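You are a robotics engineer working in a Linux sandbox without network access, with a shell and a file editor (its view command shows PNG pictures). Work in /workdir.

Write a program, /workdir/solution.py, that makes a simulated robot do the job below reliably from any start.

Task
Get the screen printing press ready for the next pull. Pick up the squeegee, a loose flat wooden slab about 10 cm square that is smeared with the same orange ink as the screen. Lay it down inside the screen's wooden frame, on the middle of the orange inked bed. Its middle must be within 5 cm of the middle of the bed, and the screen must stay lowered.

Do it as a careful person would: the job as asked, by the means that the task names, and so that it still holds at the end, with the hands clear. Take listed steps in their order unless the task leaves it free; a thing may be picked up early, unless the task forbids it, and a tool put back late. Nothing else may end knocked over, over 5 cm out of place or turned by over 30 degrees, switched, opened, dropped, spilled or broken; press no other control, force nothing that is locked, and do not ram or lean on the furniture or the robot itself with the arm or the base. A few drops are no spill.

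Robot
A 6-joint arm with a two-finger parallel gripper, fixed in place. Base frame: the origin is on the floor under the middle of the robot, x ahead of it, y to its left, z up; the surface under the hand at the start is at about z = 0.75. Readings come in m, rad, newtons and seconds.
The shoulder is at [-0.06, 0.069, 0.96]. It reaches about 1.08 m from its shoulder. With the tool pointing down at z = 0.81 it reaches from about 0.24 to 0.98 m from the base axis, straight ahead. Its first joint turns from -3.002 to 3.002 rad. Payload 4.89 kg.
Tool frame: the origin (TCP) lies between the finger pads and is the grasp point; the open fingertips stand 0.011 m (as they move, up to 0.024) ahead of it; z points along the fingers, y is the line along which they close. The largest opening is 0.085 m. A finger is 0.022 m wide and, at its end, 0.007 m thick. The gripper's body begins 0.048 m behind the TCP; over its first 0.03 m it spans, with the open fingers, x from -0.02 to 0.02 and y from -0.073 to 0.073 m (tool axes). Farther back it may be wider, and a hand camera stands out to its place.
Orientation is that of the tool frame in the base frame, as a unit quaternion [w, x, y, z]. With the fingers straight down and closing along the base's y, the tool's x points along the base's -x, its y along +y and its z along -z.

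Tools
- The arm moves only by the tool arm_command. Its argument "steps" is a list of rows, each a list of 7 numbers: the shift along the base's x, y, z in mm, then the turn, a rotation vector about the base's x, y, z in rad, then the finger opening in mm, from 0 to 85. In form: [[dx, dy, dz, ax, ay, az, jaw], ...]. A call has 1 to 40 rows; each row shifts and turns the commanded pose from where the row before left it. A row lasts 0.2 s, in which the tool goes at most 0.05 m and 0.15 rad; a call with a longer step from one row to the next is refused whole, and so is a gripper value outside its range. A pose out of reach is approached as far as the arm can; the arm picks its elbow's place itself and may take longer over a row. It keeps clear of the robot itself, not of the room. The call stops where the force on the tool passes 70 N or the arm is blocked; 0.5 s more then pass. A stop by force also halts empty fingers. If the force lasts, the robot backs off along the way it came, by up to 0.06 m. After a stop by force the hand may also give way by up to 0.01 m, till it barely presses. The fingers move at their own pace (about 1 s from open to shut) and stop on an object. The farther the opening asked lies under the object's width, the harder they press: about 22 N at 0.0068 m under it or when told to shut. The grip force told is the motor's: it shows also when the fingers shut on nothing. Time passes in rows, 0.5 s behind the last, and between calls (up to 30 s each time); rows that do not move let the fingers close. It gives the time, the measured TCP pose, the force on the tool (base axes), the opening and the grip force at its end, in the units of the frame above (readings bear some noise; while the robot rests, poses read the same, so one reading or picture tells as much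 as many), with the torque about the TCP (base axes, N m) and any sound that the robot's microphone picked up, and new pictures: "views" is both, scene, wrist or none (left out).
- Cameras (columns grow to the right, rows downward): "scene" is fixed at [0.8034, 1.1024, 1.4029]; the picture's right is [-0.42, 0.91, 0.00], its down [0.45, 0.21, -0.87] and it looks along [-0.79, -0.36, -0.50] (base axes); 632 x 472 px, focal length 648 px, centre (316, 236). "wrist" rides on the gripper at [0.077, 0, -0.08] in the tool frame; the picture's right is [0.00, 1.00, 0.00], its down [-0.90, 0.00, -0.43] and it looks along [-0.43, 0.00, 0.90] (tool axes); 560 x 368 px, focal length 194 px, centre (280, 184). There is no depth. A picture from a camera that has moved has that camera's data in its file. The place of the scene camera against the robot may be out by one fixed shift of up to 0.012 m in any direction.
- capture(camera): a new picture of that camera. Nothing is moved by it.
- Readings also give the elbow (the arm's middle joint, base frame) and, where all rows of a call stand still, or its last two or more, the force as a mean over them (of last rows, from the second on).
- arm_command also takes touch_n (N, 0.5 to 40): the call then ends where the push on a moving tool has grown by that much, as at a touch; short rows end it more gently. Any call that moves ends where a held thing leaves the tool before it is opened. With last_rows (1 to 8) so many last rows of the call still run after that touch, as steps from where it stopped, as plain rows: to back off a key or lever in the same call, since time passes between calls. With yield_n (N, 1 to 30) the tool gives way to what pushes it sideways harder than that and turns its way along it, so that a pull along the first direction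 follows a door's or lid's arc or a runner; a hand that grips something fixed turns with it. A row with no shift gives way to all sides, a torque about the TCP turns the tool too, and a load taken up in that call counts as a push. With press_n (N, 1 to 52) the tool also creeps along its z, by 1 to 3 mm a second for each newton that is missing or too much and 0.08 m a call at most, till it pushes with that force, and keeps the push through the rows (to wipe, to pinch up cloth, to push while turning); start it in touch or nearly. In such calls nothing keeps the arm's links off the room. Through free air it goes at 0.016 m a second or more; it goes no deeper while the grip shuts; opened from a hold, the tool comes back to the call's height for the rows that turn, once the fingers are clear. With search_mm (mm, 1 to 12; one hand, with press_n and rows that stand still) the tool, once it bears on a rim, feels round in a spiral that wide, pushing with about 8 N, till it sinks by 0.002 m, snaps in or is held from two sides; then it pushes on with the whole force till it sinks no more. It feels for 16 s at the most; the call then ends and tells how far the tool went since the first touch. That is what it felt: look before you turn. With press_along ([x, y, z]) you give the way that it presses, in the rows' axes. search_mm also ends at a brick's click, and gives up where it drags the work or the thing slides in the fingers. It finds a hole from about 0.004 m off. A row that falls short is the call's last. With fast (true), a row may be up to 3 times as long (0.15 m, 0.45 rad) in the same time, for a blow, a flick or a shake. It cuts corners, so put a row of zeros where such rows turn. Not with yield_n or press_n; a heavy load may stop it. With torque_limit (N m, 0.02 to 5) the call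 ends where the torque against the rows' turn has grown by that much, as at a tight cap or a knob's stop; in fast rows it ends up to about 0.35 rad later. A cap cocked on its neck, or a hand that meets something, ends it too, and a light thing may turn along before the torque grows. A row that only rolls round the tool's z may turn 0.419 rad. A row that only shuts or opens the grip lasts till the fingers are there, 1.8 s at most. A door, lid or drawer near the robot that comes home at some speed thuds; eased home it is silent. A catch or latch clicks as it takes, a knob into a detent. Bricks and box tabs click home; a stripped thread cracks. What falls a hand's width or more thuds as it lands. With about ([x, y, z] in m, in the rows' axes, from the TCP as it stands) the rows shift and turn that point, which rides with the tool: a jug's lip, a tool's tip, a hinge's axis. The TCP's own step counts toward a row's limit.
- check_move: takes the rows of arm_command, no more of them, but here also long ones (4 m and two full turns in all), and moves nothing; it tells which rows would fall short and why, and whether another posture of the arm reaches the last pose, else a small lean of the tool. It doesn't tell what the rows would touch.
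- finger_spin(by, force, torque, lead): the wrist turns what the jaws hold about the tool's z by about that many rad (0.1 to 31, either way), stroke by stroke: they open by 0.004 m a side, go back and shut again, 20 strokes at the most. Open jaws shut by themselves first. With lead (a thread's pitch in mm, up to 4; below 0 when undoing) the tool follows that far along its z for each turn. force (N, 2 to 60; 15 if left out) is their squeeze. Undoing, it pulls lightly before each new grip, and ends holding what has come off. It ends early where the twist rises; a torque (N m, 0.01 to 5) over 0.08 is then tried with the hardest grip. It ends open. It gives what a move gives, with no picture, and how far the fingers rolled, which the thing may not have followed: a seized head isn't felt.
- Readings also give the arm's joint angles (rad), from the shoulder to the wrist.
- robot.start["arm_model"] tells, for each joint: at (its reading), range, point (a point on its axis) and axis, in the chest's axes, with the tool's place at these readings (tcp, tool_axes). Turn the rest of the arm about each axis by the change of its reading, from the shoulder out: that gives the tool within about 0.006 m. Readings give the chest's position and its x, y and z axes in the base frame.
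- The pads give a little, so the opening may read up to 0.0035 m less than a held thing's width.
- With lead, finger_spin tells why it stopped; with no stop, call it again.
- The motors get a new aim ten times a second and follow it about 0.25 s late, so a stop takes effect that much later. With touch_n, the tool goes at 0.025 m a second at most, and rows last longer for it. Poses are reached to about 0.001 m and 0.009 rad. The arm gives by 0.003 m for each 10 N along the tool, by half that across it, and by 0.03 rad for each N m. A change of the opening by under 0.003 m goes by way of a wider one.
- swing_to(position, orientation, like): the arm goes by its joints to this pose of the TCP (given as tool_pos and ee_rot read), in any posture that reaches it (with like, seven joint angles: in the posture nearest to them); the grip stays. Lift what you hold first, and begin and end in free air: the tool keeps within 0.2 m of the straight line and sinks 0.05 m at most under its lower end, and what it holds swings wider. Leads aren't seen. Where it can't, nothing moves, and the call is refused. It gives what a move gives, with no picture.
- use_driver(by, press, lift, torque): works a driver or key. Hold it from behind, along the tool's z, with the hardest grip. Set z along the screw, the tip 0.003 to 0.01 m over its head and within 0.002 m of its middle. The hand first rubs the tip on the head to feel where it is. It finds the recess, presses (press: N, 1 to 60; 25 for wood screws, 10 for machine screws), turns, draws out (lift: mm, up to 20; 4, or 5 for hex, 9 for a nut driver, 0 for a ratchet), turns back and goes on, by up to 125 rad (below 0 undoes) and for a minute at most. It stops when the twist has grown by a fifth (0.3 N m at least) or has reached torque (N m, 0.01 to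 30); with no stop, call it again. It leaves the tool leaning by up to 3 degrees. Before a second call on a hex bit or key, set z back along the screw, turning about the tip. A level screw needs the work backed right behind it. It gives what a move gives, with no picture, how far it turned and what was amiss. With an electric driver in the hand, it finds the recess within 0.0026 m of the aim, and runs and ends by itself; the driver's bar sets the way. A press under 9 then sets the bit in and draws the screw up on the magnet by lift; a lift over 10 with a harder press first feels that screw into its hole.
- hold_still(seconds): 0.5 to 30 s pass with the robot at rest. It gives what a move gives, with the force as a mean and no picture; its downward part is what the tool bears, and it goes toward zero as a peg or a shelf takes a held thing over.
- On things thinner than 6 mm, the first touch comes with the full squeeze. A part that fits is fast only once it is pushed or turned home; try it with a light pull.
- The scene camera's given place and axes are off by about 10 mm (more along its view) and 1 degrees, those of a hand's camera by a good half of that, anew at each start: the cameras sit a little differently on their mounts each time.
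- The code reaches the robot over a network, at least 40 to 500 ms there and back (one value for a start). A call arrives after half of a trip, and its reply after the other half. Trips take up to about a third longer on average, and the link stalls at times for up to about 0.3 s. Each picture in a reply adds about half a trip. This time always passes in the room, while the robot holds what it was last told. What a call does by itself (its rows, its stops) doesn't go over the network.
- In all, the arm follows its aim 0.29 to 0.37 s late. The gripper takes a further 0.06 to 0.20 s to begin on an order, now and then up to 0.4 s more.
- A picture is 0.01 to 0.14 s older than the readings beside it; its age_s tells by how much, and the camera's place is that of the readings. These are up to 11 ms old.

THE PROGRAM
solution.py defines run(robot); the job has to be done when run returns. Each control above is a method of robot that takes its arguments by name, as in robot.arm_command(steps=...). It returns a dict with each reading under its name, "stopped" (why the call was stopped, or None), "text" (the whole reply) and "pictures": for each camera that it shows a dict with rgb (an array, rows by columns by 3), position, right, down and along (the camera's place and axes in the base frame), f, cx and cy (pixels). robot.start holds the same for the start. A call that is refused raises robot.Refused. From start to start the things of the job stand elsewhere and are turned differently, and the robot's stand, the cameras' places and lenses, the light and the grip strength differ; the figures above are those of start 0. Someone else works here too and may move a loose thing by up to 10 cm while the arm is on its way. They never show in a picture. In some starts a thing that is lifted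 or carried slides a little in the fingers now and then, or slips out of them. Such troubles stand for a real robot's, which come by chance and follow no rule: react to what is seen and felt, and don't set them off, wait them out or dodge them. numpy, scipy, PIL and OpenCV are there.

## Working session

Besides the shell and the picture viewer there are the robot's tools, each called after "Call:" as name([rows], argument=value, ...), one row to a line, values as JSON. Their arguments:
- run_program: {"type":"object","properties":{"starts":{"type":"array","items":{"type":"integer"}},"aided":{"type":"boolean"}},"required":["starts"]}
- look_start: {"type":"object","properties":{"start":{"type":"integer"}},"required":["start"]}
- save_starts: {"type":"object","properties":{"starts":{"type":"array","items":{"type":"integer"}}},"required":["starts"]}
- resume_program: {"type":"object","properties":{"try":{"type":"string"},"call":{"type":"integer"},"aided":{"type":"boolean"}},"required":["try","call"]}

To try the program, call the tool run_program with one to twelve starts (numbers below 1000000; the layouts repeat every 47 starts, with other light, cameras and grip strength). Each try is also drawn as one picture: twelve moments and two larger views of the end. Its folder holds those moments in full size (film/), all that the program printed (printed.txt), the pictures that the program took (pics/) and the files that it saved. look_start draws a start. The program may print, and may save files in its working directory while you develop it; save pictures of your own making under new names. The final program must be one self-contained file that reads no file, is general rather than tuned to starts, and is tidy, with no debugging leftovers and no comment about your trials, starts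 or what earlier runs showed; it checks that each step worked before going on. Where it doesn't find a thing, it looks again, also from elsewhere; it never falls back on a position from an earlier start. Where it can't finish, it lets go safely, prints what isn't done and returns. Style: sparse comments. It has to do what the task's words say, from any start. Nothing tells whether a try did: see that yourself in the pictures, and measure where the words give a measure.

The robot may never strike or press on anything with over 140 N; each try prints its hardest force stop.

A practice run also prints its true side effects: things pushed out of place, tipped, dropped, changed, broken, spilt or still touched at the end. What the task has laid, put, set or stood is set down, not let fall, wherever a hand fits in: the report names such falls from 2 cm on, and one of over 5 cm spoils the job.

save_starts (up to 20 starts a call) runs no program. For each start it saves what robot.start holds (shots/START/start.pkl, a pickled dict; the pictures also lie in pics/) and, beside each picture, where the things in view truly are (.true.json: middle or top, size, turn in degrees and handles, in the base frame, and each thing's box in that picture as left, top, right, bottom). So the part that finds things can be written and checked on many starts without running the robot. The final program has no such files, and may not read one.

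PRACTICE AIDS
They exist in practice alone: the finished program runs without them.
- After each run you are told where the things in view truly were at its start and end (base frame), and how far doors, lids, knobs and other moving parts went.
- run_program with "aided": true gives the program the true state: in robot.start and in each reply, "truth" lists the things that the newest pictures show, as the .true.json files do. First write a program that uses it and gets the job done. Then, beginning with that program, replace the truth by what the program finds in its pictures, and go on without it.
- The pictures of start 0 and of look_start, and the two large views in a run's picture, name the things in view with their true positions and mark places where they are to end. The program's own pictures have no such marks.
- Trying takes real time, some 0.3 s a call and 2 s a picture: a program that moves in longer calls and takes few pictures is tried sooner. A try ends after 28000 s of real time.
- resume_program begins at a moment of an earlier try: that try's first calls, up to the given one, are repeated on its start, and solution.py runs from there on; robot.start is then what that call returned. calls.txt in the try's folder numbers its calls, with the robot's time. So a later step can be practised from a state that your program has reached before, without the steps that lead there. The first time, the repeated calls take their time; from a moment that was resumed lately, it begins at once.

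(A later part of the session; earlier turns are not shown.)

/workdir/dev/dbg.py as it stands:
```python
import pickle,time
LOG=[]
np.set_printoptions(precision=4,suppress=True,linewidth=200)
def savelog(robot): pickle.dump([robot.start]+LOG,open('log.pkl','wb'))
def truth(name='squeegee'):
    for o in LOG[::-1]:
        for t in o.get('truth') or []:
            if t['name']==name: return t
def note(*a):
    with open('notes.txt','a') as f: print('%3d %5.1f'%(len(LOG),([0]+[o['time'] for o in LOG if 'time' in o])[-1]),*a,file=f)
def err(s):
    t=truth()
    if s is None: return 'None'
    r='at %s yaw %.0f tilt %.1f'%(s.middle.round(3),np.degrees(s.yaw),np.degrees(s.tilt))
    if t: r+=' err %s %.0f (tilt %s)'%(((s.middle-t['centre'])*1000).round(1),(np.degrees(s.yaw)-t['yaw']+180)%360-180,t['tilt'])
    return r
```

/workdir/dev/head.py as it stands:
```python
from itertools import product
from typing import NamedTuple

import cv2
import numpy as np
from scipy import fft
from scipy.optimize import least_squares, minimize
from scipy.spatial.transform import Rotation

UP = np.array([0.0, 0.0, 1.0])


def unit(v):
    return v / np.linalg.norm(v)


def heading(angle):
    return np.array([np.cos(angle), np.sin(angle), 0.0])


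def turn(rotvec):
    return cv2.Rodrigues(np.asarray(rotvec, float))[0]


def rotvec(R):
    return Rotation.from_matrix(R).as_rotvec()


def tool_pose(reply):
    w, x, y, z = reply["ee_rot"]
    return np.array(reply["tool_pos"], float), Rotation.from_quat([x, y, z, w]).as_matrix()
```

Call:
run_program(starts=[1,2,3,5,8,9,12,18,21,27])

```text
start 1: the program ran to its end; ended at 125 s after 42 calls; force stops 0; side effects: none; picture: runs/015_start1/film.png
truly, at the start (base frame, m): squeegee middle [0.215, 0.862, 0.877], turned -171.0 degrees; inked screen bed top [0.093, 1.006, 0.834], turned 0.0 degrees; jar lid middle [0.526, 0.514, 0.813], turned 0.0 degrees
truly, at the end (base frame, m): squeegee middle [0.094, 1.005, 0.843], turned -115.0 degrees; inked screen bed top [0.093, 1.006, 0.834], turned 0.0 degrees; printing screen middle [0.095, 1.01, 0.85], turned to -0.0 degrees (shut 0.0, open 68.0); plastic sleeve middle [0.047, 0.803, 0.83]; plastic sleeve middle [0.074, 0.749, 0.84]; plastic sleeve middle [0.074, 0.748, 0.84]; sleeve block middle [0.075, 0.75, 0.837], turned 2.0 degrees; knotted cover bag middle [0.328, 1.098, 0.897]; sleeve block middle [0.074, 0.749, 0.832], turned 2.0 degrees; ink cup middle [0.323, 1.094, 0.854], turned 0.0 degrees; sleeve block middle [0.118, 0.818, 0.753], turned 90.0 degrees; sleeve block middle [0.072, 0.817, 0.753], turned 91.0 degrees; plastic sleeve middle [0.313, 0.838, 0.759]; plastic sleeve middle [0.319, 0.845, 0.759]; sleeve block middle [0.026, 0.818, 0.753], turned 88.0 degrees; sleeve block middle [0.32, 0.856, 0.754], turned -96.0 degrees
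truly, parts that move: printing screen turns from 0 (shut) to 68 (open) degrees: -0 at the start, -0 to -0 on the way, -0 at the end
The squeegee lies on the middle of the bed.

start 2: the program ran to its end; ended at 141 s after 45 calls; force stops 0; side effects: none; picture: runs/015_start2/film.png
truly, at the start (base frame, m): squeegee middle [0.322, 0.892, 0.877], turned -135.0 degrees; inked screen bed top [0.193, 1.006, 0.834], turned 0.0 degrees; cloth scrap middle [-0.258, 0.476, 0.751]; flowered cloth middle [-0.162, 0.593, 0.753]
truly, at the end (base frame, m): squeegee middle [0.194, 1.003, 0.843], turned -119.0 degrees; inked screen bed top [0.193, 1.006, 0.834], turned 0.0 degrees; printing screen middle [0.195, 1.01, 0.85], turned to -0.0 degrees (shut 0.0, open 68.0); plastic sleeve middle [0.147, 0.803, 0.83]; plastic sleeve middle [0.174, 0.749, 0.84]; plastic sleeve middle [0.174, 0.748, 0.84]; sleeve block middle [0.175, 0.75, 0.837], turned 2.0 degrees; sleeve block middle [0.174, 0.749, 0.832], turned 2.0 degrees; knotted cover bag middle [0.428, 1.098, 0.897]; sleeve block middle [0.218, 0.818, 0.753], turned 90.0 degrees; ink cup middle [0.423, 1.094, 0.854], turned 0.0 degrees; sleeve block middle [0.172, 0.817, 0.753], turned 91.0 degrees; sleeve block middle [0.126, 0.818, 0.753], turned 88.0 degrees; plastic sleeve middle [0.413, 0.838, 0.759]; plastic sleeve middle [0.419, 0.845, 0.759]; sleeve block middle [0.42, 0.856, 0.754], turned -96.0 degrees
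truly, parts that move: printing screen turns from 0 (shut) to 68 (open) degrees: -0 at the start, -0 to -0 on the way, -0 at the end
The squeegee lies on the middle of the bed.

start 3: the program ran to its end; ended at 164 s after 46 calls; force stops 0; side effects: none; picture: runs/015_start3/film.png
truly, at the start (base frame, m): squeegee middle [0.266, 0.76, 0.847], turned 146.0 degrees; inked screen bed top [0.143, 1.006, 0.834], turned 0.0 degrees; jar lid middle [0.576, 0.514, 0.813], turned 0.0 degrees; bottle cap middle [0.703, 0.504, 0.89], turned -72.0 degrees; pigment jar middle [0.576, 0.514, 0.784], turned 0.0 degrees; cord offcut middle [0.532, 0.461, 0.752]; power lead middle [0.53, 0.569, 0.755]; rubber band middle [0.531, 0.409, 0.751], turned 0.0 degrees; bottle cap middle [0.641, 0.506, 0.785], turned 0.0 degrees; rubber band middle [0.6, 0.439, 0.755], turned 0.0 degrees; foam mat middle [0.509, 0.66, 0.752]; rubber band middle [0.605, 0.43, 0.754], turned 0.0 degrees; lead connector middle [0.389, 0.688, 0.755], turned -175.0 degrees; bottle cap middle [0.745, 0.572, 0.89], turned -72.0 degrees; rubber band middle [0.613, 0.571, 0.751], turned 0.0 degrees; cardboard disc middle [0.635, 0.472, 0.751], turned 0.0 degrees
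truly, at the end (base frame, m): squeegee middle [0.144, 1.006, 0.843], turned 90.0 degrees; inked screen bed top [0.143, 1.006, 0.834], turned 0.0 degrees; printing screen middle [0.145, 1.01, 0.85], turned to -0.0 degrees (shut 0.0, open 68.0); plastic sleeve middle [0.097, 0.803, 0.83]; plastic sleeve middle [0.124, 0.748, 0.84]; plastic sleeve middle [0.125, 0.747, 0.84]; sleeve block middle [0.125, 0.749, 0.837], turned 2.0 degrees; sleeve block middle [0.124, 0.748, 0.832], turned 2.0 degrees; sleeve block middle [0.168, 0.818, 0.753], turned 90.0 degrees; sleeve block middle [0.122, 0.817, 0.753], turned 91.0 degrees; sleeve block middle [0.076, 0.818, 0.753], turned 88.0 degrees; knotted cover bag middle [0.378, 1.098, 0.897]; tin lid middle [-0.088, 1.128, 0.944], turned 12.0 degrees; ink cup middle [0.373, 1.094, 0.854], turned 0.0 degrees; plastic sleeve middle [0.363, 0.838, 0.759]; plastic sleeve middle [0.369, 0.845, 0.759]
truly, parts that move: printing screen turns from 0 (shut) to 68 (open) degrees: -0 at the start, -0 to -0 on the way, -0 at the end
The squeegee lies on the middle of the bed.

start 5: the program ran to its end; ended at 149 s after 44 calls; force stops 0; side effects: none; picture: runs/015_start5/film.png
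truly, at the start (base frame, m): squeegee middle [0.253, 0.858, 0.877], turned -13.0 degrees; inked screen bed top [0.193, 1.006, 0.834], turned 0.0 degrees; plastic sleeve middle [0.174, 0.748, 0.84]; plastic sleeve middle [0.174, 0.749, 0.84]; sleeve block middle [0.175, 0.75, 0.837], turned 2.0 degrees; sleeve block middle [0.174, 0.749, 0.832], turned 2.0 degrees
truly, at the end (base frame, m): squeegee middle [0.191, 1.003, 0.843], turned -93.0 degrees; inked screen bed top [0.193, 1.006, 0.834], turned 0.0 degrees; printing screen middle [0.195, 1.01, 0.85], turned to -0.0 degrees (shut 0.0, open 68.0); plastic sleeve middle [0.147, 0.803, 0.83]; plastic sleeve middle [0.174, 0.749, 0.84]; plastic sleeve middle [0.174, 0.748, 0.84]; sleeve block middle [0.175, 0.75, 0.837], turned 2.0 degrees; sleeve block middle [0.174, 0.749, 0.832], turned 2.0 degrees; sleeve block middle [0.172, 0.817, 0.753], turned 91.0 degrees; sleeve block middle [0.218, 0.818, 0.753], turned 90.0 degrees; sleeve block middle [0.126, 0.818, 0.753], turned 88.0 degrees; tin lid middle [-0.038, 1.128, 0.944], turned 12.0 degrees; knotted cover bag middle [0.428, 1.098, 0.897]; ink tin middle [-0.038, 1.128, 0.87], turned 12.0 degrees; ink cup middle [0.423, 1.094, 0.854], turned 0.0 degrees; plastic sleeve middle [0.413, 0.838, 0.759]
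truly, parts that move: printing screen turns from 0 (shut) to 68 (open) degrees: -0 at the start, -0 to -0 on the way, -0 at the end
The squeegee lies on the middle of the bed.

start 8: the program ran to its end; ended at 147 s after 45 calls; force stops 0; side effects: none; picture: runs/015_start8/film.png
truly, at the start (base frame, m): squeegee middle [0.131, 0.975, 0.843], turned -65.0 degrees; inked screen bed top [0.143, 1.056, 0.834], turned 0.0 degrees; rubber band middle [0.531, 0.459, 0.751], turned 0.0 degrees; jar lid middle [0.576, 0.564, 0.813], turned 0.0 degrees; cord offcut middle [0.532, 0.511, 0.752]
truly, at the end (base frame, m): squeegee middle [0.145, 1.055, 0.843], turned -89.0 degrees; inked screen bed top [0.143, 1.056, 0.834], turned 0.0 degrees; printing screen middle [0.145, 1.06, 0.85], turned to -0.0 degrees (shut 0.0, open 68.0); plastic sleeve middle [0.097, 0.853, 0.83]; plastic sleeve middle [0.124, 0.799, 0.84]; plastic sleeve middle [0.124, 0.798, 0.84]; sleeve block middle [0.125, 0.8, 0.837], turned 2.0 degrees; sleeve block middle [0.124, 0.799, 0.832], turned 2.0 degrees; sleeve block middle [0.122, 0.867, 0.753], turned 91.0 degrees; sleeve block middle [0.168, 0.868, 0.753], turned 90.0 degrees; sleeve block middle [0.076, 0.868, 0.753], turned 88.0 degrees; tin lid middle [-0.088, 1.178, 0.944], turned 12.0 degrees; knotted cover bag middle [0.378, 1.148, 0.897]; ink cup middle [0.373, 1.144, 0.854], turned 0.0 degrees; plastic sleeve middle [0.363, 0.888, 0.759]; ink tin middle [-0.088, 1.178, 0.87], turned 12.0 degrees
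truly, parts that move: printing screen turns from 0 (shut) to 68 (open) degrees: -0 at the start, -0 to -0 on the way, -0 at the end
The squeegee lies on the middle of the bed.

start 9: the program ran to its end; ended at 137 s after 45 calls; force stops 0; side effects: none; picture: runs/015_start9/film.png
truly, at the start (base frame, m): squeegee middle [0.179, 0.9, 0.877], turned -159.0 degrees; inked screen bed top [0.143, 1.056, 0.834], turned 0.0 degrees; jar lid middle [0.576, 0.564, 0.813], turned 0.0 degrees; cord offcut middle [0.532, 0.511, 0.752]; pigment jar middle [0.576, 0.564, 0.784], turned 0.0 degrees; bottle cap middle [0.703, 0.554, 0.89], turned -72.0 degrees; power lead middle [0.53, 0.619, 0.755]; bottle cap middle [0.641, 0.556, 0.785], turned 0.0 degrees
truly, at the end (base frame, m): squeegee middle [0.143, 1.057, 0.843], turned -119.0 degrees; inked screen bed top [0.143, 1.056, 0.834], turned 0.0 degrees; printing screen middle [0.145, 1.06, 0.85], turned to -0.0 degrees (shut 0.0, open 68.0); plastic sleeve middle [0.097, 0.853, 0.83]; plastic sleeve middle [0.124, 0.799, 0.84]; plastic sleeve middle [0.124, 0.798, 0.84]; sleeve block middle [0.125, 0.8, 0.837], turned 2.0 degrees; sleeve block middle [0.124, 0.799, 0.832], turned 2.0 degrees; knotted cover bag middle [0.378, 1.148, 0.897]; ink cup middle [0.373, 1.144, 0.854], turned 0.0 degrees; sleeve block middle [0.168, 0.868, 0.753], turned 90.0 degrees; sleeve block middle [0.122, 0.867, 0.753], turned 91.0 degrees; sleeve block middle [0.076, 0.868, 0.753], turned 88.0 degrees; plastic sleeve middle [0.363, 0.888, 0.759]; plastic sleeve middle [0.369, 0.895, 0.759]; sleeve block middle [0.37, 0.906, 0.754], turned -96.0 degrees
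truly, parts that move: printing screen turns from 0 (shut) to 68 (open) degrees: -0 at the start, -0 to -0 on the way, -0 at the end
The squeegee lies on the middle of the bed.

start 12: the program ran to its end; ended at 161 s after 46 calls; force stops 0; side effects: none; picture: runs/015_start12/film.png
truly, at the start (base frame, m): squeegee middle [0.115, 0.916, 0.86], turned 120.0 degrees; inked screen bed top [0.093, 1.006, 0.834], turned 0.0 degrees; rubber band middle [0.481, 0.409, 0.751], turned 0.0 degrees; jar lid middle [0.526, 0.514, 0.813], turned 0.0 degrees; cord offcut middle [0.482, 0.461, 0.752]; rubber band middle [0.555, 0.43, 0.754], turned 0.0 degrees; rubber band middle [0.55, 0.439, 0.755], turned 0.0 degrees; rubber band middle [0.551, 0.432, 0.752], turned 0.0 degrees; rubber band middle [0.549, 0.438, 0.751], turned 0.0 degrees; pigment jar middle [0.526, 0.514, 0.784], turned 0.0 degrees; bottle cap middle [0.653, 0.504, 0.89], turned -72.0 degrees; masking tape wad middle [0.615, 0.382, 0.758], turned -25.0 degrees; bottle cap middle [0.591, 0.506, 0.785], turned 0.0 degrees; cardboard sheet middle [0.64, 0.325, 0.752], turned 0.0 degrees; cardboard disc middle [0.61, 0.433, 0.751], turned 0.0 degrees; cardboard disc middle [0.585, 0.472, 0.751], turned 0.0 degrees
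truly, at the end (base frame, m): squeegee middle [0.095, 1.006, 0.843], turned 97.0 degrees; inked screen bed top [0.093, 1.006, 0.834], turned 0.0 degrees; printing screen middle [0.095, 1.01, 0.85], turned to -0.0 degrees (shut 0.0, open 68.0); plastic sleeve middle [0.047, 0.803, 0.83]; plastic sleeve middle [0.074, 0.749, 0.84]; plastic sleeve middle [0.074, 0.748, 0.84]; sleeve block middle [0.075, 0.75, 0.837], turned 2.0 degrees; sleeve block middle [0.074, 0.749, 0.832], turned 2.0 degrees; sleeve block middle [0.118, 0.818, 0.753], turned 90.0 degrees; sleeve block middle [0.072, 0.817, 0.753], turned 91.0 degrees; sleeve block middle [0.026, 0.818, 0.753], turned 88.0 degrees; knotted cover bag middle [0.328, 1.098, 0.897]; tin lid middle [-0.138, 1.128, 0.944], turned 12.0 degrees; ink cup middle [0.323, 1.094, 0.854], turned 0.0 degrees; plastic sleeve middle [0.313, 0.838, 0.759]; plastic sleeve middle [0.319, 0.845, 0.759]
truly, parts that move: printing screen turns from 0 (shut) to 68 (open) degrees: -0 at the start, -0 to -0 on the way, -0 at the end
The squeegee lies on the middle of the bed.

start 18: the program ran to its end; ended at 193 s after 64 calls; force stops 0; side effects: none; picture: runs/015_start18/film.png
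truly, at the start (base frame, m): squeegee middle [0.246, 0.946, 0.877], turned -176.0 degrees; inked screen bed top [0.143, 1.056, 0.834], turned 0.0 degrees; cloth scrap middle [-0.308, 0.526, 0.751]; flowered cloth middle [-0.212, 0.643, 0.753]; foam offcut middle [-0.144, 0.635, 0.752]
truly, at the end (base frame, m): squeegee middle [0.145, 1.052, 0.843], turned -119.0 degrees; inked screen bed top [0.143, 1.056, 0.834], turned 0.0 degrees; printing screen middle [0.145, 1.06, 0.85], turned to -0.0 degrees (shut 0.0, open 68.0); plastic sleeve middle [0.097, 0.853, 0.83]; plastic sleeve middle [0.124, 0.799, 0.84]; plastic sleeve middle [0.124, 0.798, 0.84]; sleeve block middle [0.125, 0.8, 0.837], turned 2.0 degrees; sleeve block middle [0.124, 0.799, 0.832], turned 2.0 degrees; knotted cover bag middle [0.378, 1.148, 0.897]; ink cup middle [0.373, 1.144, 0.854], turned 0.0 degrees; sleeve block middle [0.168, 0.868, 0.753], turned 90.0 degrees; sleeve block middle [0.122, 0.867, 0.753], turned 91.0 degrees; sleeve block middle [0.076, 0.868, 0.753], turned 88.0 degrees; plastic sleeve middle [0.363, 0.888, 0.759]; plastic sleeve middle [0.369, 0.895, 0.759]; sleeve block middle [0.37, 0.906, 0.754], turned -96.0 degrees
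truly, parts that move: printing screen turns from 0 (shut) to 68 (open) degrees: -0 at the start, -0 to -0 on the way, -0 at the end
The squeegee lies on the middle of the bed.

start 21: the program ran to its end; ended at 179 s after 45 calls; force stops 0; side effects: none; picture: runs/015_start21/film.png
truly, at the start (base frame, m): squeegee middle [0.853, -0.083, 0.877], turned 25.0 degrees; inked screen bed top [1.006, -0.043, 0.834], turned -90.0 degrees; plastic sleeve middle [0.748, -0.024, 0.84]; plastic sleeve middle [0.749, -0.024, 0.84]; sleeve block middle [0.75, -0.025, 0.837], turned -88.0 degrees; sleeve block middle [0.748, -0.024, 0.832], turned -88.0 degrees; lead connector middle [0.688, -0.289, 0.755], turned 95.0 degrees; jar lid middle [0.514, -0.476, 0.813], turned -90.0 degrees; cord offcut middle [0.461, -0.432, 0.752]; rubber band middle [0.408, -0.431, 0.751], turned -90.0 degrees; power lead middle [0.569, -0.43, 0.755]; pigment jar middle [0.514, -0.476, 0.784], turned -90.0 degrees
truly, at the end (base frame, m): squeegee middle [1.005, -0.04, 0.843], turned 1.0 degrees; inked screen bed top [1.006, -0.043, 0.834], turned -90.0 degrees; printing screen middle [1.01, -0.045, 0.85], turned to -0.0 degrees (shut 0.0, open 68.0); plastic sleeve middle [0.803, 0.002, 0.83]; plastic sleeve middle [0.749, -0.024, 0.84]; plastic sleeve middle [0.748, -0.024, 0.84]; sleeve block middle [0.75, -0.025, 0.837], turned -88.0 degrees; sleeve block middle [0.748, -0.024, 0.832], turned -88.0 degrees; sleeve block middle [0.818, -0.068, 0.753], turned 0.0 degrees; sleeve block middle [0.817, -0.022, 0.753], turned 1.0 degrees; sleeve block middle [0.818, 0.024, 0.753], turned -2.0 degrees; knotted cover bag middle [1.098, -0.278, 0.897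]; tin lid middle [1.128, 0.188, 0.944], turned -78.0 degrees; ink cup middle [1.094, -0.273, 0.854], turned -90.0 degrees; plastic sleeve middle [0.838, -0.263, 0.759]; plastic sleeve middle [0.845, -0.269, 0.759]
truly, parts that move: printing screen turns from 0 (shut) to 68 (open) degrees: -0 at the start, -0 to -0 on the way, -0 at the end
The squeegee lies on the middle of the bed.

start 27: the program ran to its end; ended at 139 s after 44 calls; force stops 0; side effects: none; picture: runs/015_start27/film.png
truly, at the start (base frame, m): squeegee middle [0.286, 0.789, 0.856], turned 52.0 degrees; inked screen bed top [0.143, 1.006, 0.834], turned 0.0 degrees; plastic sleeve middle [0.124, 0.748, 0.84]; plastic sleeve middle [0.124, 0.749, 0.84]; sleeve block middle [0.125, 0.75, 0.837], turned 2.0 degrees; sleeve block middle [0.124, 0.749, 0.832], turned 2.0 degrees; plastic sleeve middle [0.097, 0.803, 0.83]; foam offcut middle [-0.144, 0.585, 0.752]; sleeve block middle [0.076, 0.818, 0.753], turned 88.0 degrees; sleeve block middle [0.122, 0.817, 0.753], turned 91.0 degrees; flowered cloth middle [-0.212, 0.593, 0.753]; sleeve block middle [0.168, 0.818, 0.753], turned 90.0 degrees; plastic sleeve middle [-0.163, 0.857, 0.761]; sleeve block middle [-0.161, 0.859, 0.759], turned 51.0 degrees; plastic sleeve middle [-0.166, 0.86, 0.761]; sleeve block middle [-0.163, 0.858, 0.755], turned 52.0 degrees
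truly, at the end (base frame, m): squeegee middle [0.14, 1.006, 0.843], turned 59.0 degrees; inked screen bed top [0.143, 1.006, 0.834], turned 0.0 degrees; printing screen middle [0.145, 1.01, 0.85], turned to -0.0 degrees (shut 0.0, open 68.0); plastic sleeve middle [0.097, 0.803, 0.83]; plastic sleeve middle [0.124, 0.749, 0.84]; plastic sleeve middle [0.124, 0.748, 0.84]; sleeve block middle [0.125, 0.75, 0.837], turned 2.0 degrees; sleeve block middle [0.124, 0.749, 0.832], turned 2.0 degrees; knotted cover bag middle [0.378, 1.098, 0.897]; ink cup middle [0.373, 1.094, 0.854], turned 0.0 degrees; sleeve block middle [0.168, 0.818, 0.753], turned 90.0 degrees; sleeve block middle [0.122, 0.817, 0.753], turned 91.0 degrees; plastic sleeve middle [0.363, 0.838, 0.759]; plastic sleeve middle [0.369, 0.845, 0.759]; sleeve block middle [0.37, 0.856, 0.754], turned -96.0 degrees; sleeve block middle [0.076, 0.818, 0.753], turned 88.0 degrees
truly, parts that move: printing screen turns from 0 (shut) to 68 (open) degrees: -0 at the start, -0 to -0 on the way, -0 at the end
The squeegee lies on the middle of the bed.
```

```bash
cd /workdir && cat mk.sh && ls dev && wc -l dev/*.py && ls runs 2>/dev/null | tail; ls
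```

```text
#!/bin/bash
# mk.sh [final]
cd /workdir/dev
if [ "$1" = final ]; then cat head.py kin.py hand.py eye.py slab.py press.py plan.py job.py | grep -v '#dbg' > ../solution.py
else cat head.py dbg.py kin.py hand.py eye.py slab.py press.py plan.py job.py > ../solution.py; fi
python3 -m py_compile ../solution.py
base.py
dbg.py
e1.py
e2.py
e3.py
e4.py
eye.py
hand.py
head.py
job.py
kin.py
plan.py
press.py
slab.py
   37 dev/base.py
   16 dev/dbg.py
   17 dev/e1.py
   28 dev/e2.py
   26 dev/e3.py
   18 dev/e4.py
   77 dev/eye.py
   59 dev/hand.py
   33 dev/head.py
  300 dev/job.py
   62 dev/kin.py
  253 dev/plan.py
   50 dev/press.py
  165 dev/slab.py
 1141 total
015_start1
015_start12
015_start18
015_start2
015_start21
015_start27
015_start3
015_start5
015_start8
015_start9
__pycache__
crops.py
dev
mk.sh
mont.py
nt.sh
pics
runs
shots
solution.py
start0
tab.py
tmp
```

```bash
cd /workdir && cat dev/head.py dev/dbg.py dev/kin.py dev/hand.py dev/eye.py dev/slab.py dev/press.py
```

```text
from itertools import product
from typing import NamedTuple

import cv2
import numpy as np
from scipy import fft
from scipy.optimize import least_squares, minimize
from scipy.spatial.transform import Rotation

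UP = np.array([0.0, 0.0, 1.0])


def unit(v):
    return v / np.linalg.norm(v)


def heading(angle):
    return np.array([np.cos(angle), np.sin(angle), 0.0])


def turn(rotvec):
    return cv2.Rodrigues(np.asarray(rotvec, float))[0]


def rotvec(R):
    return Rotation.from_matrix(R).as_rotvec()


def tool_pose(reply):
    w, x, y, z = reply["ee_rot"]
    return np.array(reply["tool_pos"], float), Rotation.from_quat([x, y, z, w]).as_matrix()


import pickle,time
LOG=[]
np.set_printoptions(precision=4,suppress=True,linewidth=200)
def savelog(robot): pickle.dump([robot.start]+LOG,open('log.pkl','wb'))
def truth(name='squeegee'):
    for o in LOG[::-1]:
        for t in o.get('truth') or []:
            if t['name']==name: return t
def note(*a):
    with open('notes.txt','a') as f: print('%3d %5.1f'%(len(LOG),([0]+[o['time'] for o in LOG if 'time' in o])[-1]),*a,file=f)
def err(s):
    t=truth()
    if s is None: return 'None'
    r='at %s yaw %.0f tilt %.1f'%(s.middle.round(3),np.degrees(s.yaw),np.degrees(s.tilt))
    if t: r+=' err %s %.0f (tilt %s)'%(((s.middle-t['centre'])*1000).round(1),(np.degrees(s.yaw)-t['yaw']+180)%360-180,t['tilt'])
    return r
class Arm:
    """Closed-form kinematics of the six joints (elbow up, wrist unflipped)."""

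    def __init__(self, start):
        model = start["arm_model"]
        chest = np.array(start["chest position"])
        used = [0, 1, 3, 4, 5, 6]
        pts = np.array(model["point"])[used] + chest
        axes = np.array(model["axis"])[used]
        self.limits = np.array(model["range"])[used]
        self.base = np.array([*pts[0][:2], pts[1][2]])
        n, tcp = axes[1], np.array(model["tcp"]) + chest
        self.upper = np.linalg.norm(np.cross(pts[2] - pts[1], n))
        self.fore = np.linalg.norm(np.cross(pts[3] - pts[2], n))
        self.side = (pts[4] - self.base) @ n
        self.wrist = abs((pts[5] - pts[4]) @ axes[4])
        self.hand = (tcp - pts[4]) @ axes[5]

    def away(self, point):
        """The azimuth of a point as seen from the first joint."""
        return np.arctan2(point[1] - self.base[1], point[0] - self.base[0])

    def pose(self, q):
        u, n = heading(q[0]), heading(q[0] + np.pi / 2)
        link = lambda pitch: np.sin(pitch) * u + np.cos(pitch) * UP
        a = link(q[1] + q[2] - q[3] + np.pi / 2)
        z = turn(-a * (q[4] - np.pi / 2)) @ np.cross(n, a)
        x = turn(z * q[5]) @ -a
        p = (self.base + self.upper * link(q[1]) + self.fore * link(q[1] + q[2])
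             + self.side * n + self.wrist * a + self.hand * z)
        return p, np.column_stack([x, np.cross(z, x), z])

    def bulk(self, q):
        """Balls (centre, radius) around the forearm and the wrist."""
        u, n = heading(q[0]), heading(q[0] + np.pi / 2)
        link = lambda pitch: np.sin(pitch) * u + np.cos(pitch) * UP
        fore = [self.base + self.upper * link(q[1]) + self.fore * t * link(q[1] + q[2]) for t in (0.6, 0.8, 1)]
        near = fore[-1] + self.side * n
        centres = [*fore, (fore[-1] + near) / 2, near, near + self.wrist * link(q[1] + q[2] - q[3] + np.pi / 2)]
        return np.column_stack([centres, np.full(len(centres), 0.06)])

    def joints(self, p, R, bend=0.25):
        """Joint angles for a tool pose, or None if it needs a straighter elbow or passes a limit."""
        x, z = R[:, 0], R[:, 2]
        w = p - self.hand * z - self.base
        radius = np.hypot(w[0], w[1])
        if radius < 2 * self.side:
            return None
        q0 = np.arctan2(w[1], w[0]) - np.arcsin(self.side / radius)
        u, n = heading(q0), heading(q0 + np.pi / 2)
        a = unit(np.cross(z, n))
        r, h = (w - self.wrist * a) @ u, (w - self.wrist * a)[2]
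        c = (r * r + h * h - self.upper ** 2 - self.fore ** 2) / (2 * self.upper * self.fore)
        if abs(c) > np.cos(bend):
            return None
        q2 = np.arccos(c)
        q1 = np.arctan2(r, h) - np.arctan2(self.fore * np.sin(q2), self.upper + self.fore * c)
        q3 = q1 + q2 + np.pi / 2 - np.arctan2(a @ u, a[2])
        q4 = np.arccos(np.clip(z @ n, -1, 1))
        q5 = np.arctan2(np.cross(-a, x) @ z, -a @ x)
        q = np.array([q0, q1, q2, q3, q4, q5])
        return q if np.all((q > self.limits[:, 0] + 0.03) & (q < self.limits[:, 1] - 0.03)) else None


def leaning(azimuth, lean):
    """Tool axes with the fingers leaning toward an azimuth, closing level, the camera on the upper side."""
    out = heading(azimuth)
    z = np.sin(lean) * out - np.cos(lean) * UP
    x = np.cos(lean) * out + np.sin(lean) * UP
    return np.column_stack([x, np.cross(z, x), z])


class Hand:
    """Keeps the tool's pose and turns paths into rows."""

    def __init__(self, robot):
        self.robot, self.arm = robot, Arm(robot.start)
        self.reply = robot.start
        self.p, self.R = tool_pose(self.reply)
        self.jaw = 85.0

    def follow(self, poses, rest=2, **options):
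        rows, p, R = [], self.p, self.R
        for p1, R1 in poses:
            rows.append([*map(float, (p1 - p) * 1000), *map(float, rotvec(R1 @ R.T)), self.jaw])
            p, R = p1, R1
        rows += [[0.0] * 6 + [self.jaw]] * rest
        while rows:
            part, rows = rows[:40], rows[40:]
            self.reply = self.robot.arm_command(steps=part, **options)
            LOG.append(self.reply)  #dbg
            if self.reply["stopped"]:
                break
        self.p, self.R = tool_pose(self.reply)
        if self.reply["stopped"]: note('stop', self.reply["stopped"][:70], self.p - p, self.reply['force'])  #dbg
        return (not self.reply["stopped"] and np.linalg.norm(self.p - p) < 0.006
                and np.linalg.norm(rotvec(self.R @ R.T)) < 0.04)

    def line(self, p, R=None, step=0.03, **options):
        R = self.R if R is None else R
        w = rotvec(R @ self.R.T)
        n = max(1, int(np.ceil(max(np.linalg.norm(p - self.p) / step, np.linalg.norm(w) / 0.1))))
        return self.follow([(self.p + (p - self.p) * k / n, turn(w * k / n) @ self.R)
                            for k in range(1, n + 1)], **options)

    def angles(self):
        q = self.arm.joints(self.p, self.R, bend=0.0)
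        return np.array(self.reply["joint angles"])[[0, 1, 3, 4, 5, 6]] if q is None else q

    def sweep(self, q0, q1, step=0.035):
        """Tool poses along the straight way in joint space."""
        fine = [self.arm.pose(q0 + (q1 - q0) * t) for t in np.linspace(0, 1, 13)]
        size = max(max(np.linalg.norm(b[0] - a[0]) / step, np.linalg.norm(rotvec(b[1] @ a[1].T)) / 0.13)
                   for a, b in zip(fine, fine[1:]))
        n = max(1, int(np.ceil(12 * size)))
        return [self.arm.pose(q0 + (q1 - q0) * k / n) for k in range(1, n + 1)]

    def grip(self, gap):
        self.jaw = 1000 * gap
        self.follow([], rest=3)
        return self.reply["finger_gap"]


# Half of what the open gripper hides in a wrist picture, in focal lengths from its centre.
FINGER_OUTLINE = [(-1.6, 1.1), (-1.6, 0.72), (-0.95, 0.42), (-0.55, 0.12), (-0.27, 0.12), (-0.27, 0.68)]


class View:
    """One picture with its camera; `mount` corrects the camera's place and axes."""

    def __init__(self, picture, mount=np.zeros(6), fingers=False):
        self.rgb, self.f = picture["rgb"], picture["f"]
        self.centre = np.array([picture["cx"], picture["cy"]]) - 0.5
        self.given = (np.array(picture["position"], float), Rotation.from_matrix(
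            np.column_stack([picture["right"], picture["down"], picture["along"]])).as_matrix())
        self.clear = np.ones(self.rgb.shape[:2], np.uint8)
        if fingers:
            outline = np.array(FINGER_OUTLINE + [(-u, v) for u, v in FINGER_OUTLINE[::-1]])
            cv2.fillPoly(self.clear, [np.int32(outline * self.f + self.centre)], 0)
        self.colour = self.rgb.astype(np.float32) / 255
        self.features = None
        self.correct(mount)

    def correct(self, mount):
        p, R = self.given
        self.p, self.R = p + R @ mount[:3], R @ turn(mount[3:])

    def rays(self, pixels):
        d = np.column_stack([(pixels - self.centre) / self.f, np.ones(len(pixels))])
        return d / np.linalg.norm(d, axis=1, keepdims=True) @ self.R.T

    def project(self, points):
        c = (points - self.p) @ self.R
        return c[..., :2] / np.maximum(c[..., 2:], 1e-3) * self.f + self.centre

    def rectify(self, origin, across, down, size):
        """The colours on a plane grid, and which of them are seen."""
        K = np.array([[self.f, 0, self.centre[0]], [0, self.f, self.centre[1]], [0, 0, 1]])
        H = K @ self.R.T @ np.column_stack([across, down, origin - self.p])
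        seen = cv2.warpPerspective(self.clear, H, size, flags=cv2.INTER_NEAREST | cv2.WARP_INVERSE_MAP)
        colour = cv2.warpPerspective(self.colour, H, size, flags=cv2.INTER_LINEAR | cv2.WARP_INVERSE_MAP,
                                     borderMode=cv2.BORDER_REPLICATE)
        return colour, seen > 0

    def keypoints(self):
        if self.features is None:
            sift = cv2.SIFT_create(contrastThreshold=0.015, enable_precise_upscale=True)
            keys, codes = sift.detectAndCompute(cv2.cvtColor(self.rgb, cv2.COLOR_RGB2GRAY), self.clear)
            self.features = np.array([k.pt for k in keys]), codes
        return self.features


def calibrate(views):
    """The wrist camera's mount error: the one that makes the rays to matched spots meet."""
    def misses(a, b, in_a, in_b):
        ra, rb, base = a.rays(in_a), b.rays(in_b), b.p - a.p
        na, nb = np.cross(base, ra), np.cross(base, rb)
        return (na * rb).sum(1) / np.sqrt((na ** 2 + nb ** 2).sum(1)) * a.f

    pairs = []
    for i, a in enumerate(views):
        for b in views[:i]:
            (ka, ca), (kb, cb) = a.keypoints(), b.keypoints()
            good = [m for m, n in cv2.BFMatcher().knnMatch(ca, cb, k=2) if m.distance < 0.75 * n.distance]
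            if good:
                in_a, in_b = ka[[m.queryIdx for m in good]], kb[[m.trainIdx for m in good]]
                near = abs(misses(a, b, in_a, in_b)) < 12
                pairs.append((a, b, in_a[near], in_b[near]))

    def residuals(mount):
        for v in views:
            v.correct(mount)
        return np.concatenate([misses(*pair) for pair in pairs] + [mount * 30])

    mount = least_squares(residuals, np.zeros(6), loss="soft_l1").x
    mount = least_squares(residuals, mount, loss="cauchy", f_scale=0.3).x
    residuals(mount)
    return mount


# The squeegee's own axes: origin amid the handle's upper face, y toward the blade, z up.
LENGTH, HANDLE, BLADE, THICK, STEP = 0.094, 0.076, 0.015, 0.018, 0.006
# How thickly that face is smeared with ink, 2 mm to a digit, the blade's side last.
SMEARS = np.float32([list(row) for row in """
1222222222222322222233222222223333322122222
2222222222223333223344333233334454332234432
2333333332333333223455433222234565533345432
2333333333333333333466433222234666643345432
2233333333333333333466533333334666653345433
2233333333333333333466533332234556654344333
2222233333333333333456543332233334554444333
3222223333333333333456643333333333455433333
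3322222222222222223456643333333323466433322
4422112222222222223335542222222222355322222
5421111111111222224333432222222222344222111
5421111111111111124422221122211222233221111
5421111111111111123321111112111232111111111
5421111111111111233211111122111342111111111
5421111111111111343111111122111232111111111
5421000000111111343111111233111232111111111
5531000001111111233111111243111221111111111
5531000011111012232100001244211221100000000
5531000012111013442100001354212443210000000
4531000012211113552000001354212555310000000
3321000001212224542000001455312455410000000
1210000001113434541000001455311355420000000
0100000000013433431100001355311355420000000
0010000000002222442221111243211245520110000
0111111110000111343443321122100135421122111
1232111221000001234566654211100145411244433
4443212221111011123677886322222356311355555
6544433322111111134578997545555675312455566
7666775333334443356778888778888887644555556
6889997566555556788888888889999999876676556
6889998788787656899988776788988888877887677
6767899877899777899877765456777754577887787
7645899864578888998766665335788632467876677
7656899852345678876544455656787434666755577
6678887642223467764432456777765346766655557
""".split()])
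FACE_CELL = 0.001
FACE = cv2.warpAffine(SMEARS, np.eye(2, 3) * 2, (2 * SMEARS.shape[1] - 1, 2 * SMEARS.shape[0] - 1),
                      flags=cv2.INTER_CUBIC, borderMode=cv2.BORDER_REPLICATE)
FACE_MIDDLE = (np.array(FACE.shape[::-1]) - 1) / 2


class Slab:
    """A pose of the squeegee; `side` is -1 if it lies turned over and shows the smears mirrored."""

    def __init__(self, p, R, side=1):
        self.p, self.R, self.side = p, R, side
        self.middle = p + R @ [0, BLADE / 2, -THICK / 2]
        self.bottom = p[2] - THICK * R[2, 2] - abs(R[2, :2]) @ [LENGTH / 2, HANDLE / 2]
        self.tilt = np.arccos(np.clip(R[2, 2], -1, 1))
        self.yaw = np.arctan2(R[1, 0], R[0, 0])

    def moved(self, x):
        return Slab(self.p + self.R @ x[:3], self.R @ turn(x[3:]), self.side)


def face(view, slab):
    """The inkiness of the handle's face in one view, and a weight that leaves out glare and fingers."""
    ex, ey, ez = (slab.R * [slab.side, 1, 1]).T
    corner = slab.p - FACE_CELL * (FACE_MIDDLE[0] * ex + FACE_MIDDLE[1] * ey)
    colour, seen = view.rectify(corner, ex * FACE_CELL, ey * FACE_CELL, FACE.shape[::-1])
    facing = unit(view.p - slab.p) @ ez > 0.35 and (slab.p - view.p) @ view.R[:, 2] > 0.05
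    glare = np.clip((0.7 - colour[..., 2]) / 0.25, 0, 1) * (seen & facing)
    return colour[..., 0] - colour[..., 2], np.float32(glare)


def band(image, weight, fine, coarse):
    """Band-pass of an image, blind where the weight is zero."""
    a, b = (cv2.GaussianBlur(image * weight, (0, 0), s) / (cv2.GaussianBlur(weight, (0, 0), s) + 1e-4)
            for s in (fine, coarse))
    return (a - b) * weight


def detail(image, weight, blur):
    passed = band(image, weight, blur, 2 + 2 * blur)
    return passed / np.sqrt((passed ** 2).sum() + 1e-6)


def likeness(view, slab, blur=1.2):
    """How well a view shows the smears at this pose, up to 1."""
    image, weight = face(view, slab)
    if weight.mean() < 0.5:
        return 0.0
    return float((detail(image, weight, blur) * detail(FACE, weight, blur)).sum())


def refine(views, slab, blurs=(3.0, 1.8, 1.0)):
    """Gauss-Newton fit of the pose to the smears in these views, coarse to fine."""
    for blur in blurs:
        used = [(v, w, detail(FACE, w, blur)) for v in views for w in [face(v, slab)[1]] if w.mean() > 0.4]
        if not used:
            break

        def residuals(pose):
            return np.concatenate([(detail(face(v, pose)[0], w, blur) - ink).ravel() * w.mean() for v, w, ink in used])

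        steps = np.array([0.0004, 0.0004, 0.001, 0.03, 0.03, 0.01]) * blur
        r = residuals(slab)
        for _ in range(6):
            J = np.column_stack([residuals(slab.moved(d / 2)) - residuals(slab.moved(-d / 2)) for d in np.diag(steps)])
            move = np.clip(np.linalg.solve(J.T @ J + 1e-4 * np.eye(6), -J.T @ r), -3, 3)
            r, slab = min(((residuals(s), s) for s in (slab.moved(move * steps * k) for k in (0, 1, 2))),
                          key=lambda tried: tried[0] @ tried[0])
            if abs(move).max() < 0.1:
                break
    return slab


def agrees(view, slab):
    """Whether a view shows the squeegee at this pose, and not clearly better at one close by."""
    return likeness(view, slab) > max(0.7, likeness(view, refine([view], slab)) - 0.06)


def candidates(view, centre, floor, side, slant):
    """Poses of one slant around a spot at which a view roughly shows the smears, best first."""
    cell, n = 0.003, 160
    grid = np.float32(np.stack(np.meshgrid(*[np.fft.fftfreq(n, 1 / n) * cell] * 2), -1))
    yaws = np.radians(np.arange(0, 360, 7.5))
    maps = [np.float32(grid @ turn(UP * yaw)[:2, :2] * [side, 1] / FACE_CELL + FACE_MIDDLE) for yaw in yaws]
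    whole = np.ones_like(FACE)
    smears, outlines = (np.conj(fft.rfft2(np.float32([cv2.remap(image, m, None, cv2.INTER_LINEAR) for m in maps])))
                        for image in (detail(FACE, whole, 2.5) * cell / FACE_CELL, whole))
    rows, columns = np.indices((n, n)) * cell
    axes = turn(slant)
    sight = (centre - view.p) / ((view.p - centre) @ axes[:, 2])
    found = []
    for depth in 0.08 * 1.08 ** np.arange(24):
        origin = view.p + sight * depth - axes @ [cell * n / 2, cell * n / 2, 0]
        height = origin[2] + columns * axes[2, 0] + rows * axes[2, 1] - floor
        colour, seen = view.rectify(origin, axes[:, 0] * cell, axes[:, 1] * cell, (n, n))
        ink = colour[..., 0] - colour[..., 2]
        inky = np.float32(seen & (ink > 0.12))
        likely = (cv2.blur(inky, (23, 23), borderType=cv2.BORDER_CONSTANT) > 0.6) & (height > 0.005) & (height < 0.165)
        if not likely.any():
            continue
        passed = np.clip(band(ink, inky, 0.7, 2.4), -0.08, 0.08)
        power = fft.irfft2(outlines[:24] * fft.rfft2(passed ** 2))
        scores = fft.irfft2(smears * fft.rfft2(passed)) / np.tile(np.sqrt(power + 0.03), (2, 1, 1))
        best = scores.max(0) * likely
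        for i, j in np.argwhere((best == cv2.dilate(best, np.ones((9, 9)))) & (best > 0.4)):
            found.append((best[i, j], Slab(origin + axes @ [j * cell, i * cell, 0],
                                           axes @ turn(UP * yaws[scores[:, i, j].argmax()]), side)))
    strongest = [slab for _, slab in sorted(found, key=lambda f: -f[0])[:30]]
    return sorted(strongest, key=lambda slab: -likeness(view, slab, 2.0))


def detect(view, centre, floor):
    """The pose at which a view shows the smears best, or None if it shows nothing like them."""
    best, best_score = None, 0.58
    slants = [np.zeros(3)] + [0.33 * heading(k * np.pi / 4) for k in range(8)]
    for side, slant in product((1, -1), slants):
        for slab in candidates(view, centre, floor, side, slant)[:2]:
            if likeness(view, slab, 2.0) > 0.5:
                slab = refine([view], slab)
                if likeness(view, slab) > best_score:
                    best, best_score = slab, likeness(view, slab)
        if best_score > 0.88:
            break
    return best


# The press's own axes: origin amid the bed, y along it toward the hinges, z up.
OPENING, RAIL, WALL = np.array([0.098, 0.143]), 0.031, 0.034
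BED_HEIGHT = 0.084


def inkiness(colour):
    red = colour[..., 0] + 0.03
    return np.clip((colour[..., 0] - colour[..., 1]) / red, 0, 1) * np.clip((colour[..., 0] - colour[..., 2]) / red, 0, 1) ** 2


def find_frame(views, guess, away):
    """Middle of the bed and the frame's turn, from the rim where ink gives way to wood; None if not seen."""
    cell, n = 0.004, 140
    origin = guess + [-cell * n / 2, -cell * n / 2, WALL]
    layers = [v.rectify(origin, heading(0) * cell, heading(np.pi / 2) * cell, (n, n)) for v in views]
    ink = np.float32(sum(inkiness(c) * m for c, m in layers) / np.maximum(sum(m * 1.0 for _, m in layers), 1))
    grid = np.stack(np.meshgrid(*[np.arange(-56, 57) * cell] * 2), -1)
    best = (-1, None)
    for yaw in away - np.pi / 2 + np.radians(np.arange(-90, 90, 3)):
        out = np.maximum(abs(grid @ heading(yaw)[:2]) - OPENING[0], abs(grid @ heading(yaw + np.pi / 2)[:2]) - OPENING[1])
        inner, rail = (out < 0) & (out > -0.02), (out > 0) & (out < 0.02)
        score = cv2.filter2D(ink, -1, inner / inner.sum() - rail / rail.sum(), borderType=cv2.BORDER_CONSTANT)
        i, j = np.unravel_index(score.argmax(), score.shape)
        if score[i, j] > best[0]:
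            best = score[i, j], np.array([origin[0] + j * cell, origin[1] + i * cell, origin[2], yaw])

    t = np.linspace(-0.9, 0.9, 40)
    rim = np.vstack([np.column_stack(side) for s in (-1, 1) for side in
                     ((s + 0 * t, t, 0 * t), (t, s + 0 * t, 0 * t))]) * [*OPENING, 0]
    outward = np.repeat([[-1, 0, 0], [0, -1, 0], [1, 0, 0], [0, 1, 0]], len(t), 0)
    inks = [np.dstack([inkiness(v.colour), v.clear]).astype(np.float32) for v in views]

    def contrast(x, reach):
        offsets = np.array([-1, -0.5, 0.5, 1])[:, None, None] * reach
        points = x[:3] + (rim + outward * offsets) @ turn(UP * x[3]).T
        steps = []
        for v, image in zip(views, inks):
            s = cv2.remap(image, v.project(points).astype(np.float32), None, cv2.INTER_LINEAR)
            steps.append((s[:2, :, 0].mean(0) - s[2:, :, 0].mean(0))[s[..., 1].min(0) > 0.99])
        steps = np.concatenate(steps)
        return steps.sum() / max(len(steps), len(rim))

    x = best[1]
    for reach in (0.008, 0.003):
        simplex = x + np.vstack([np.zeros(4), np.diag([reach, reach, reach, 6 * reach])])
        x = minimize(lambda y: -contrast(y, reach), x, method="Nelder-Mead",
                     options={"initial_simplex": simplex, "xatol": 2e-4, "fatol": 1e-4}).x
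    return (x[:3] - WALL * UP, x[3]) if contrast(x, 0.005) > 0.08 else None
```

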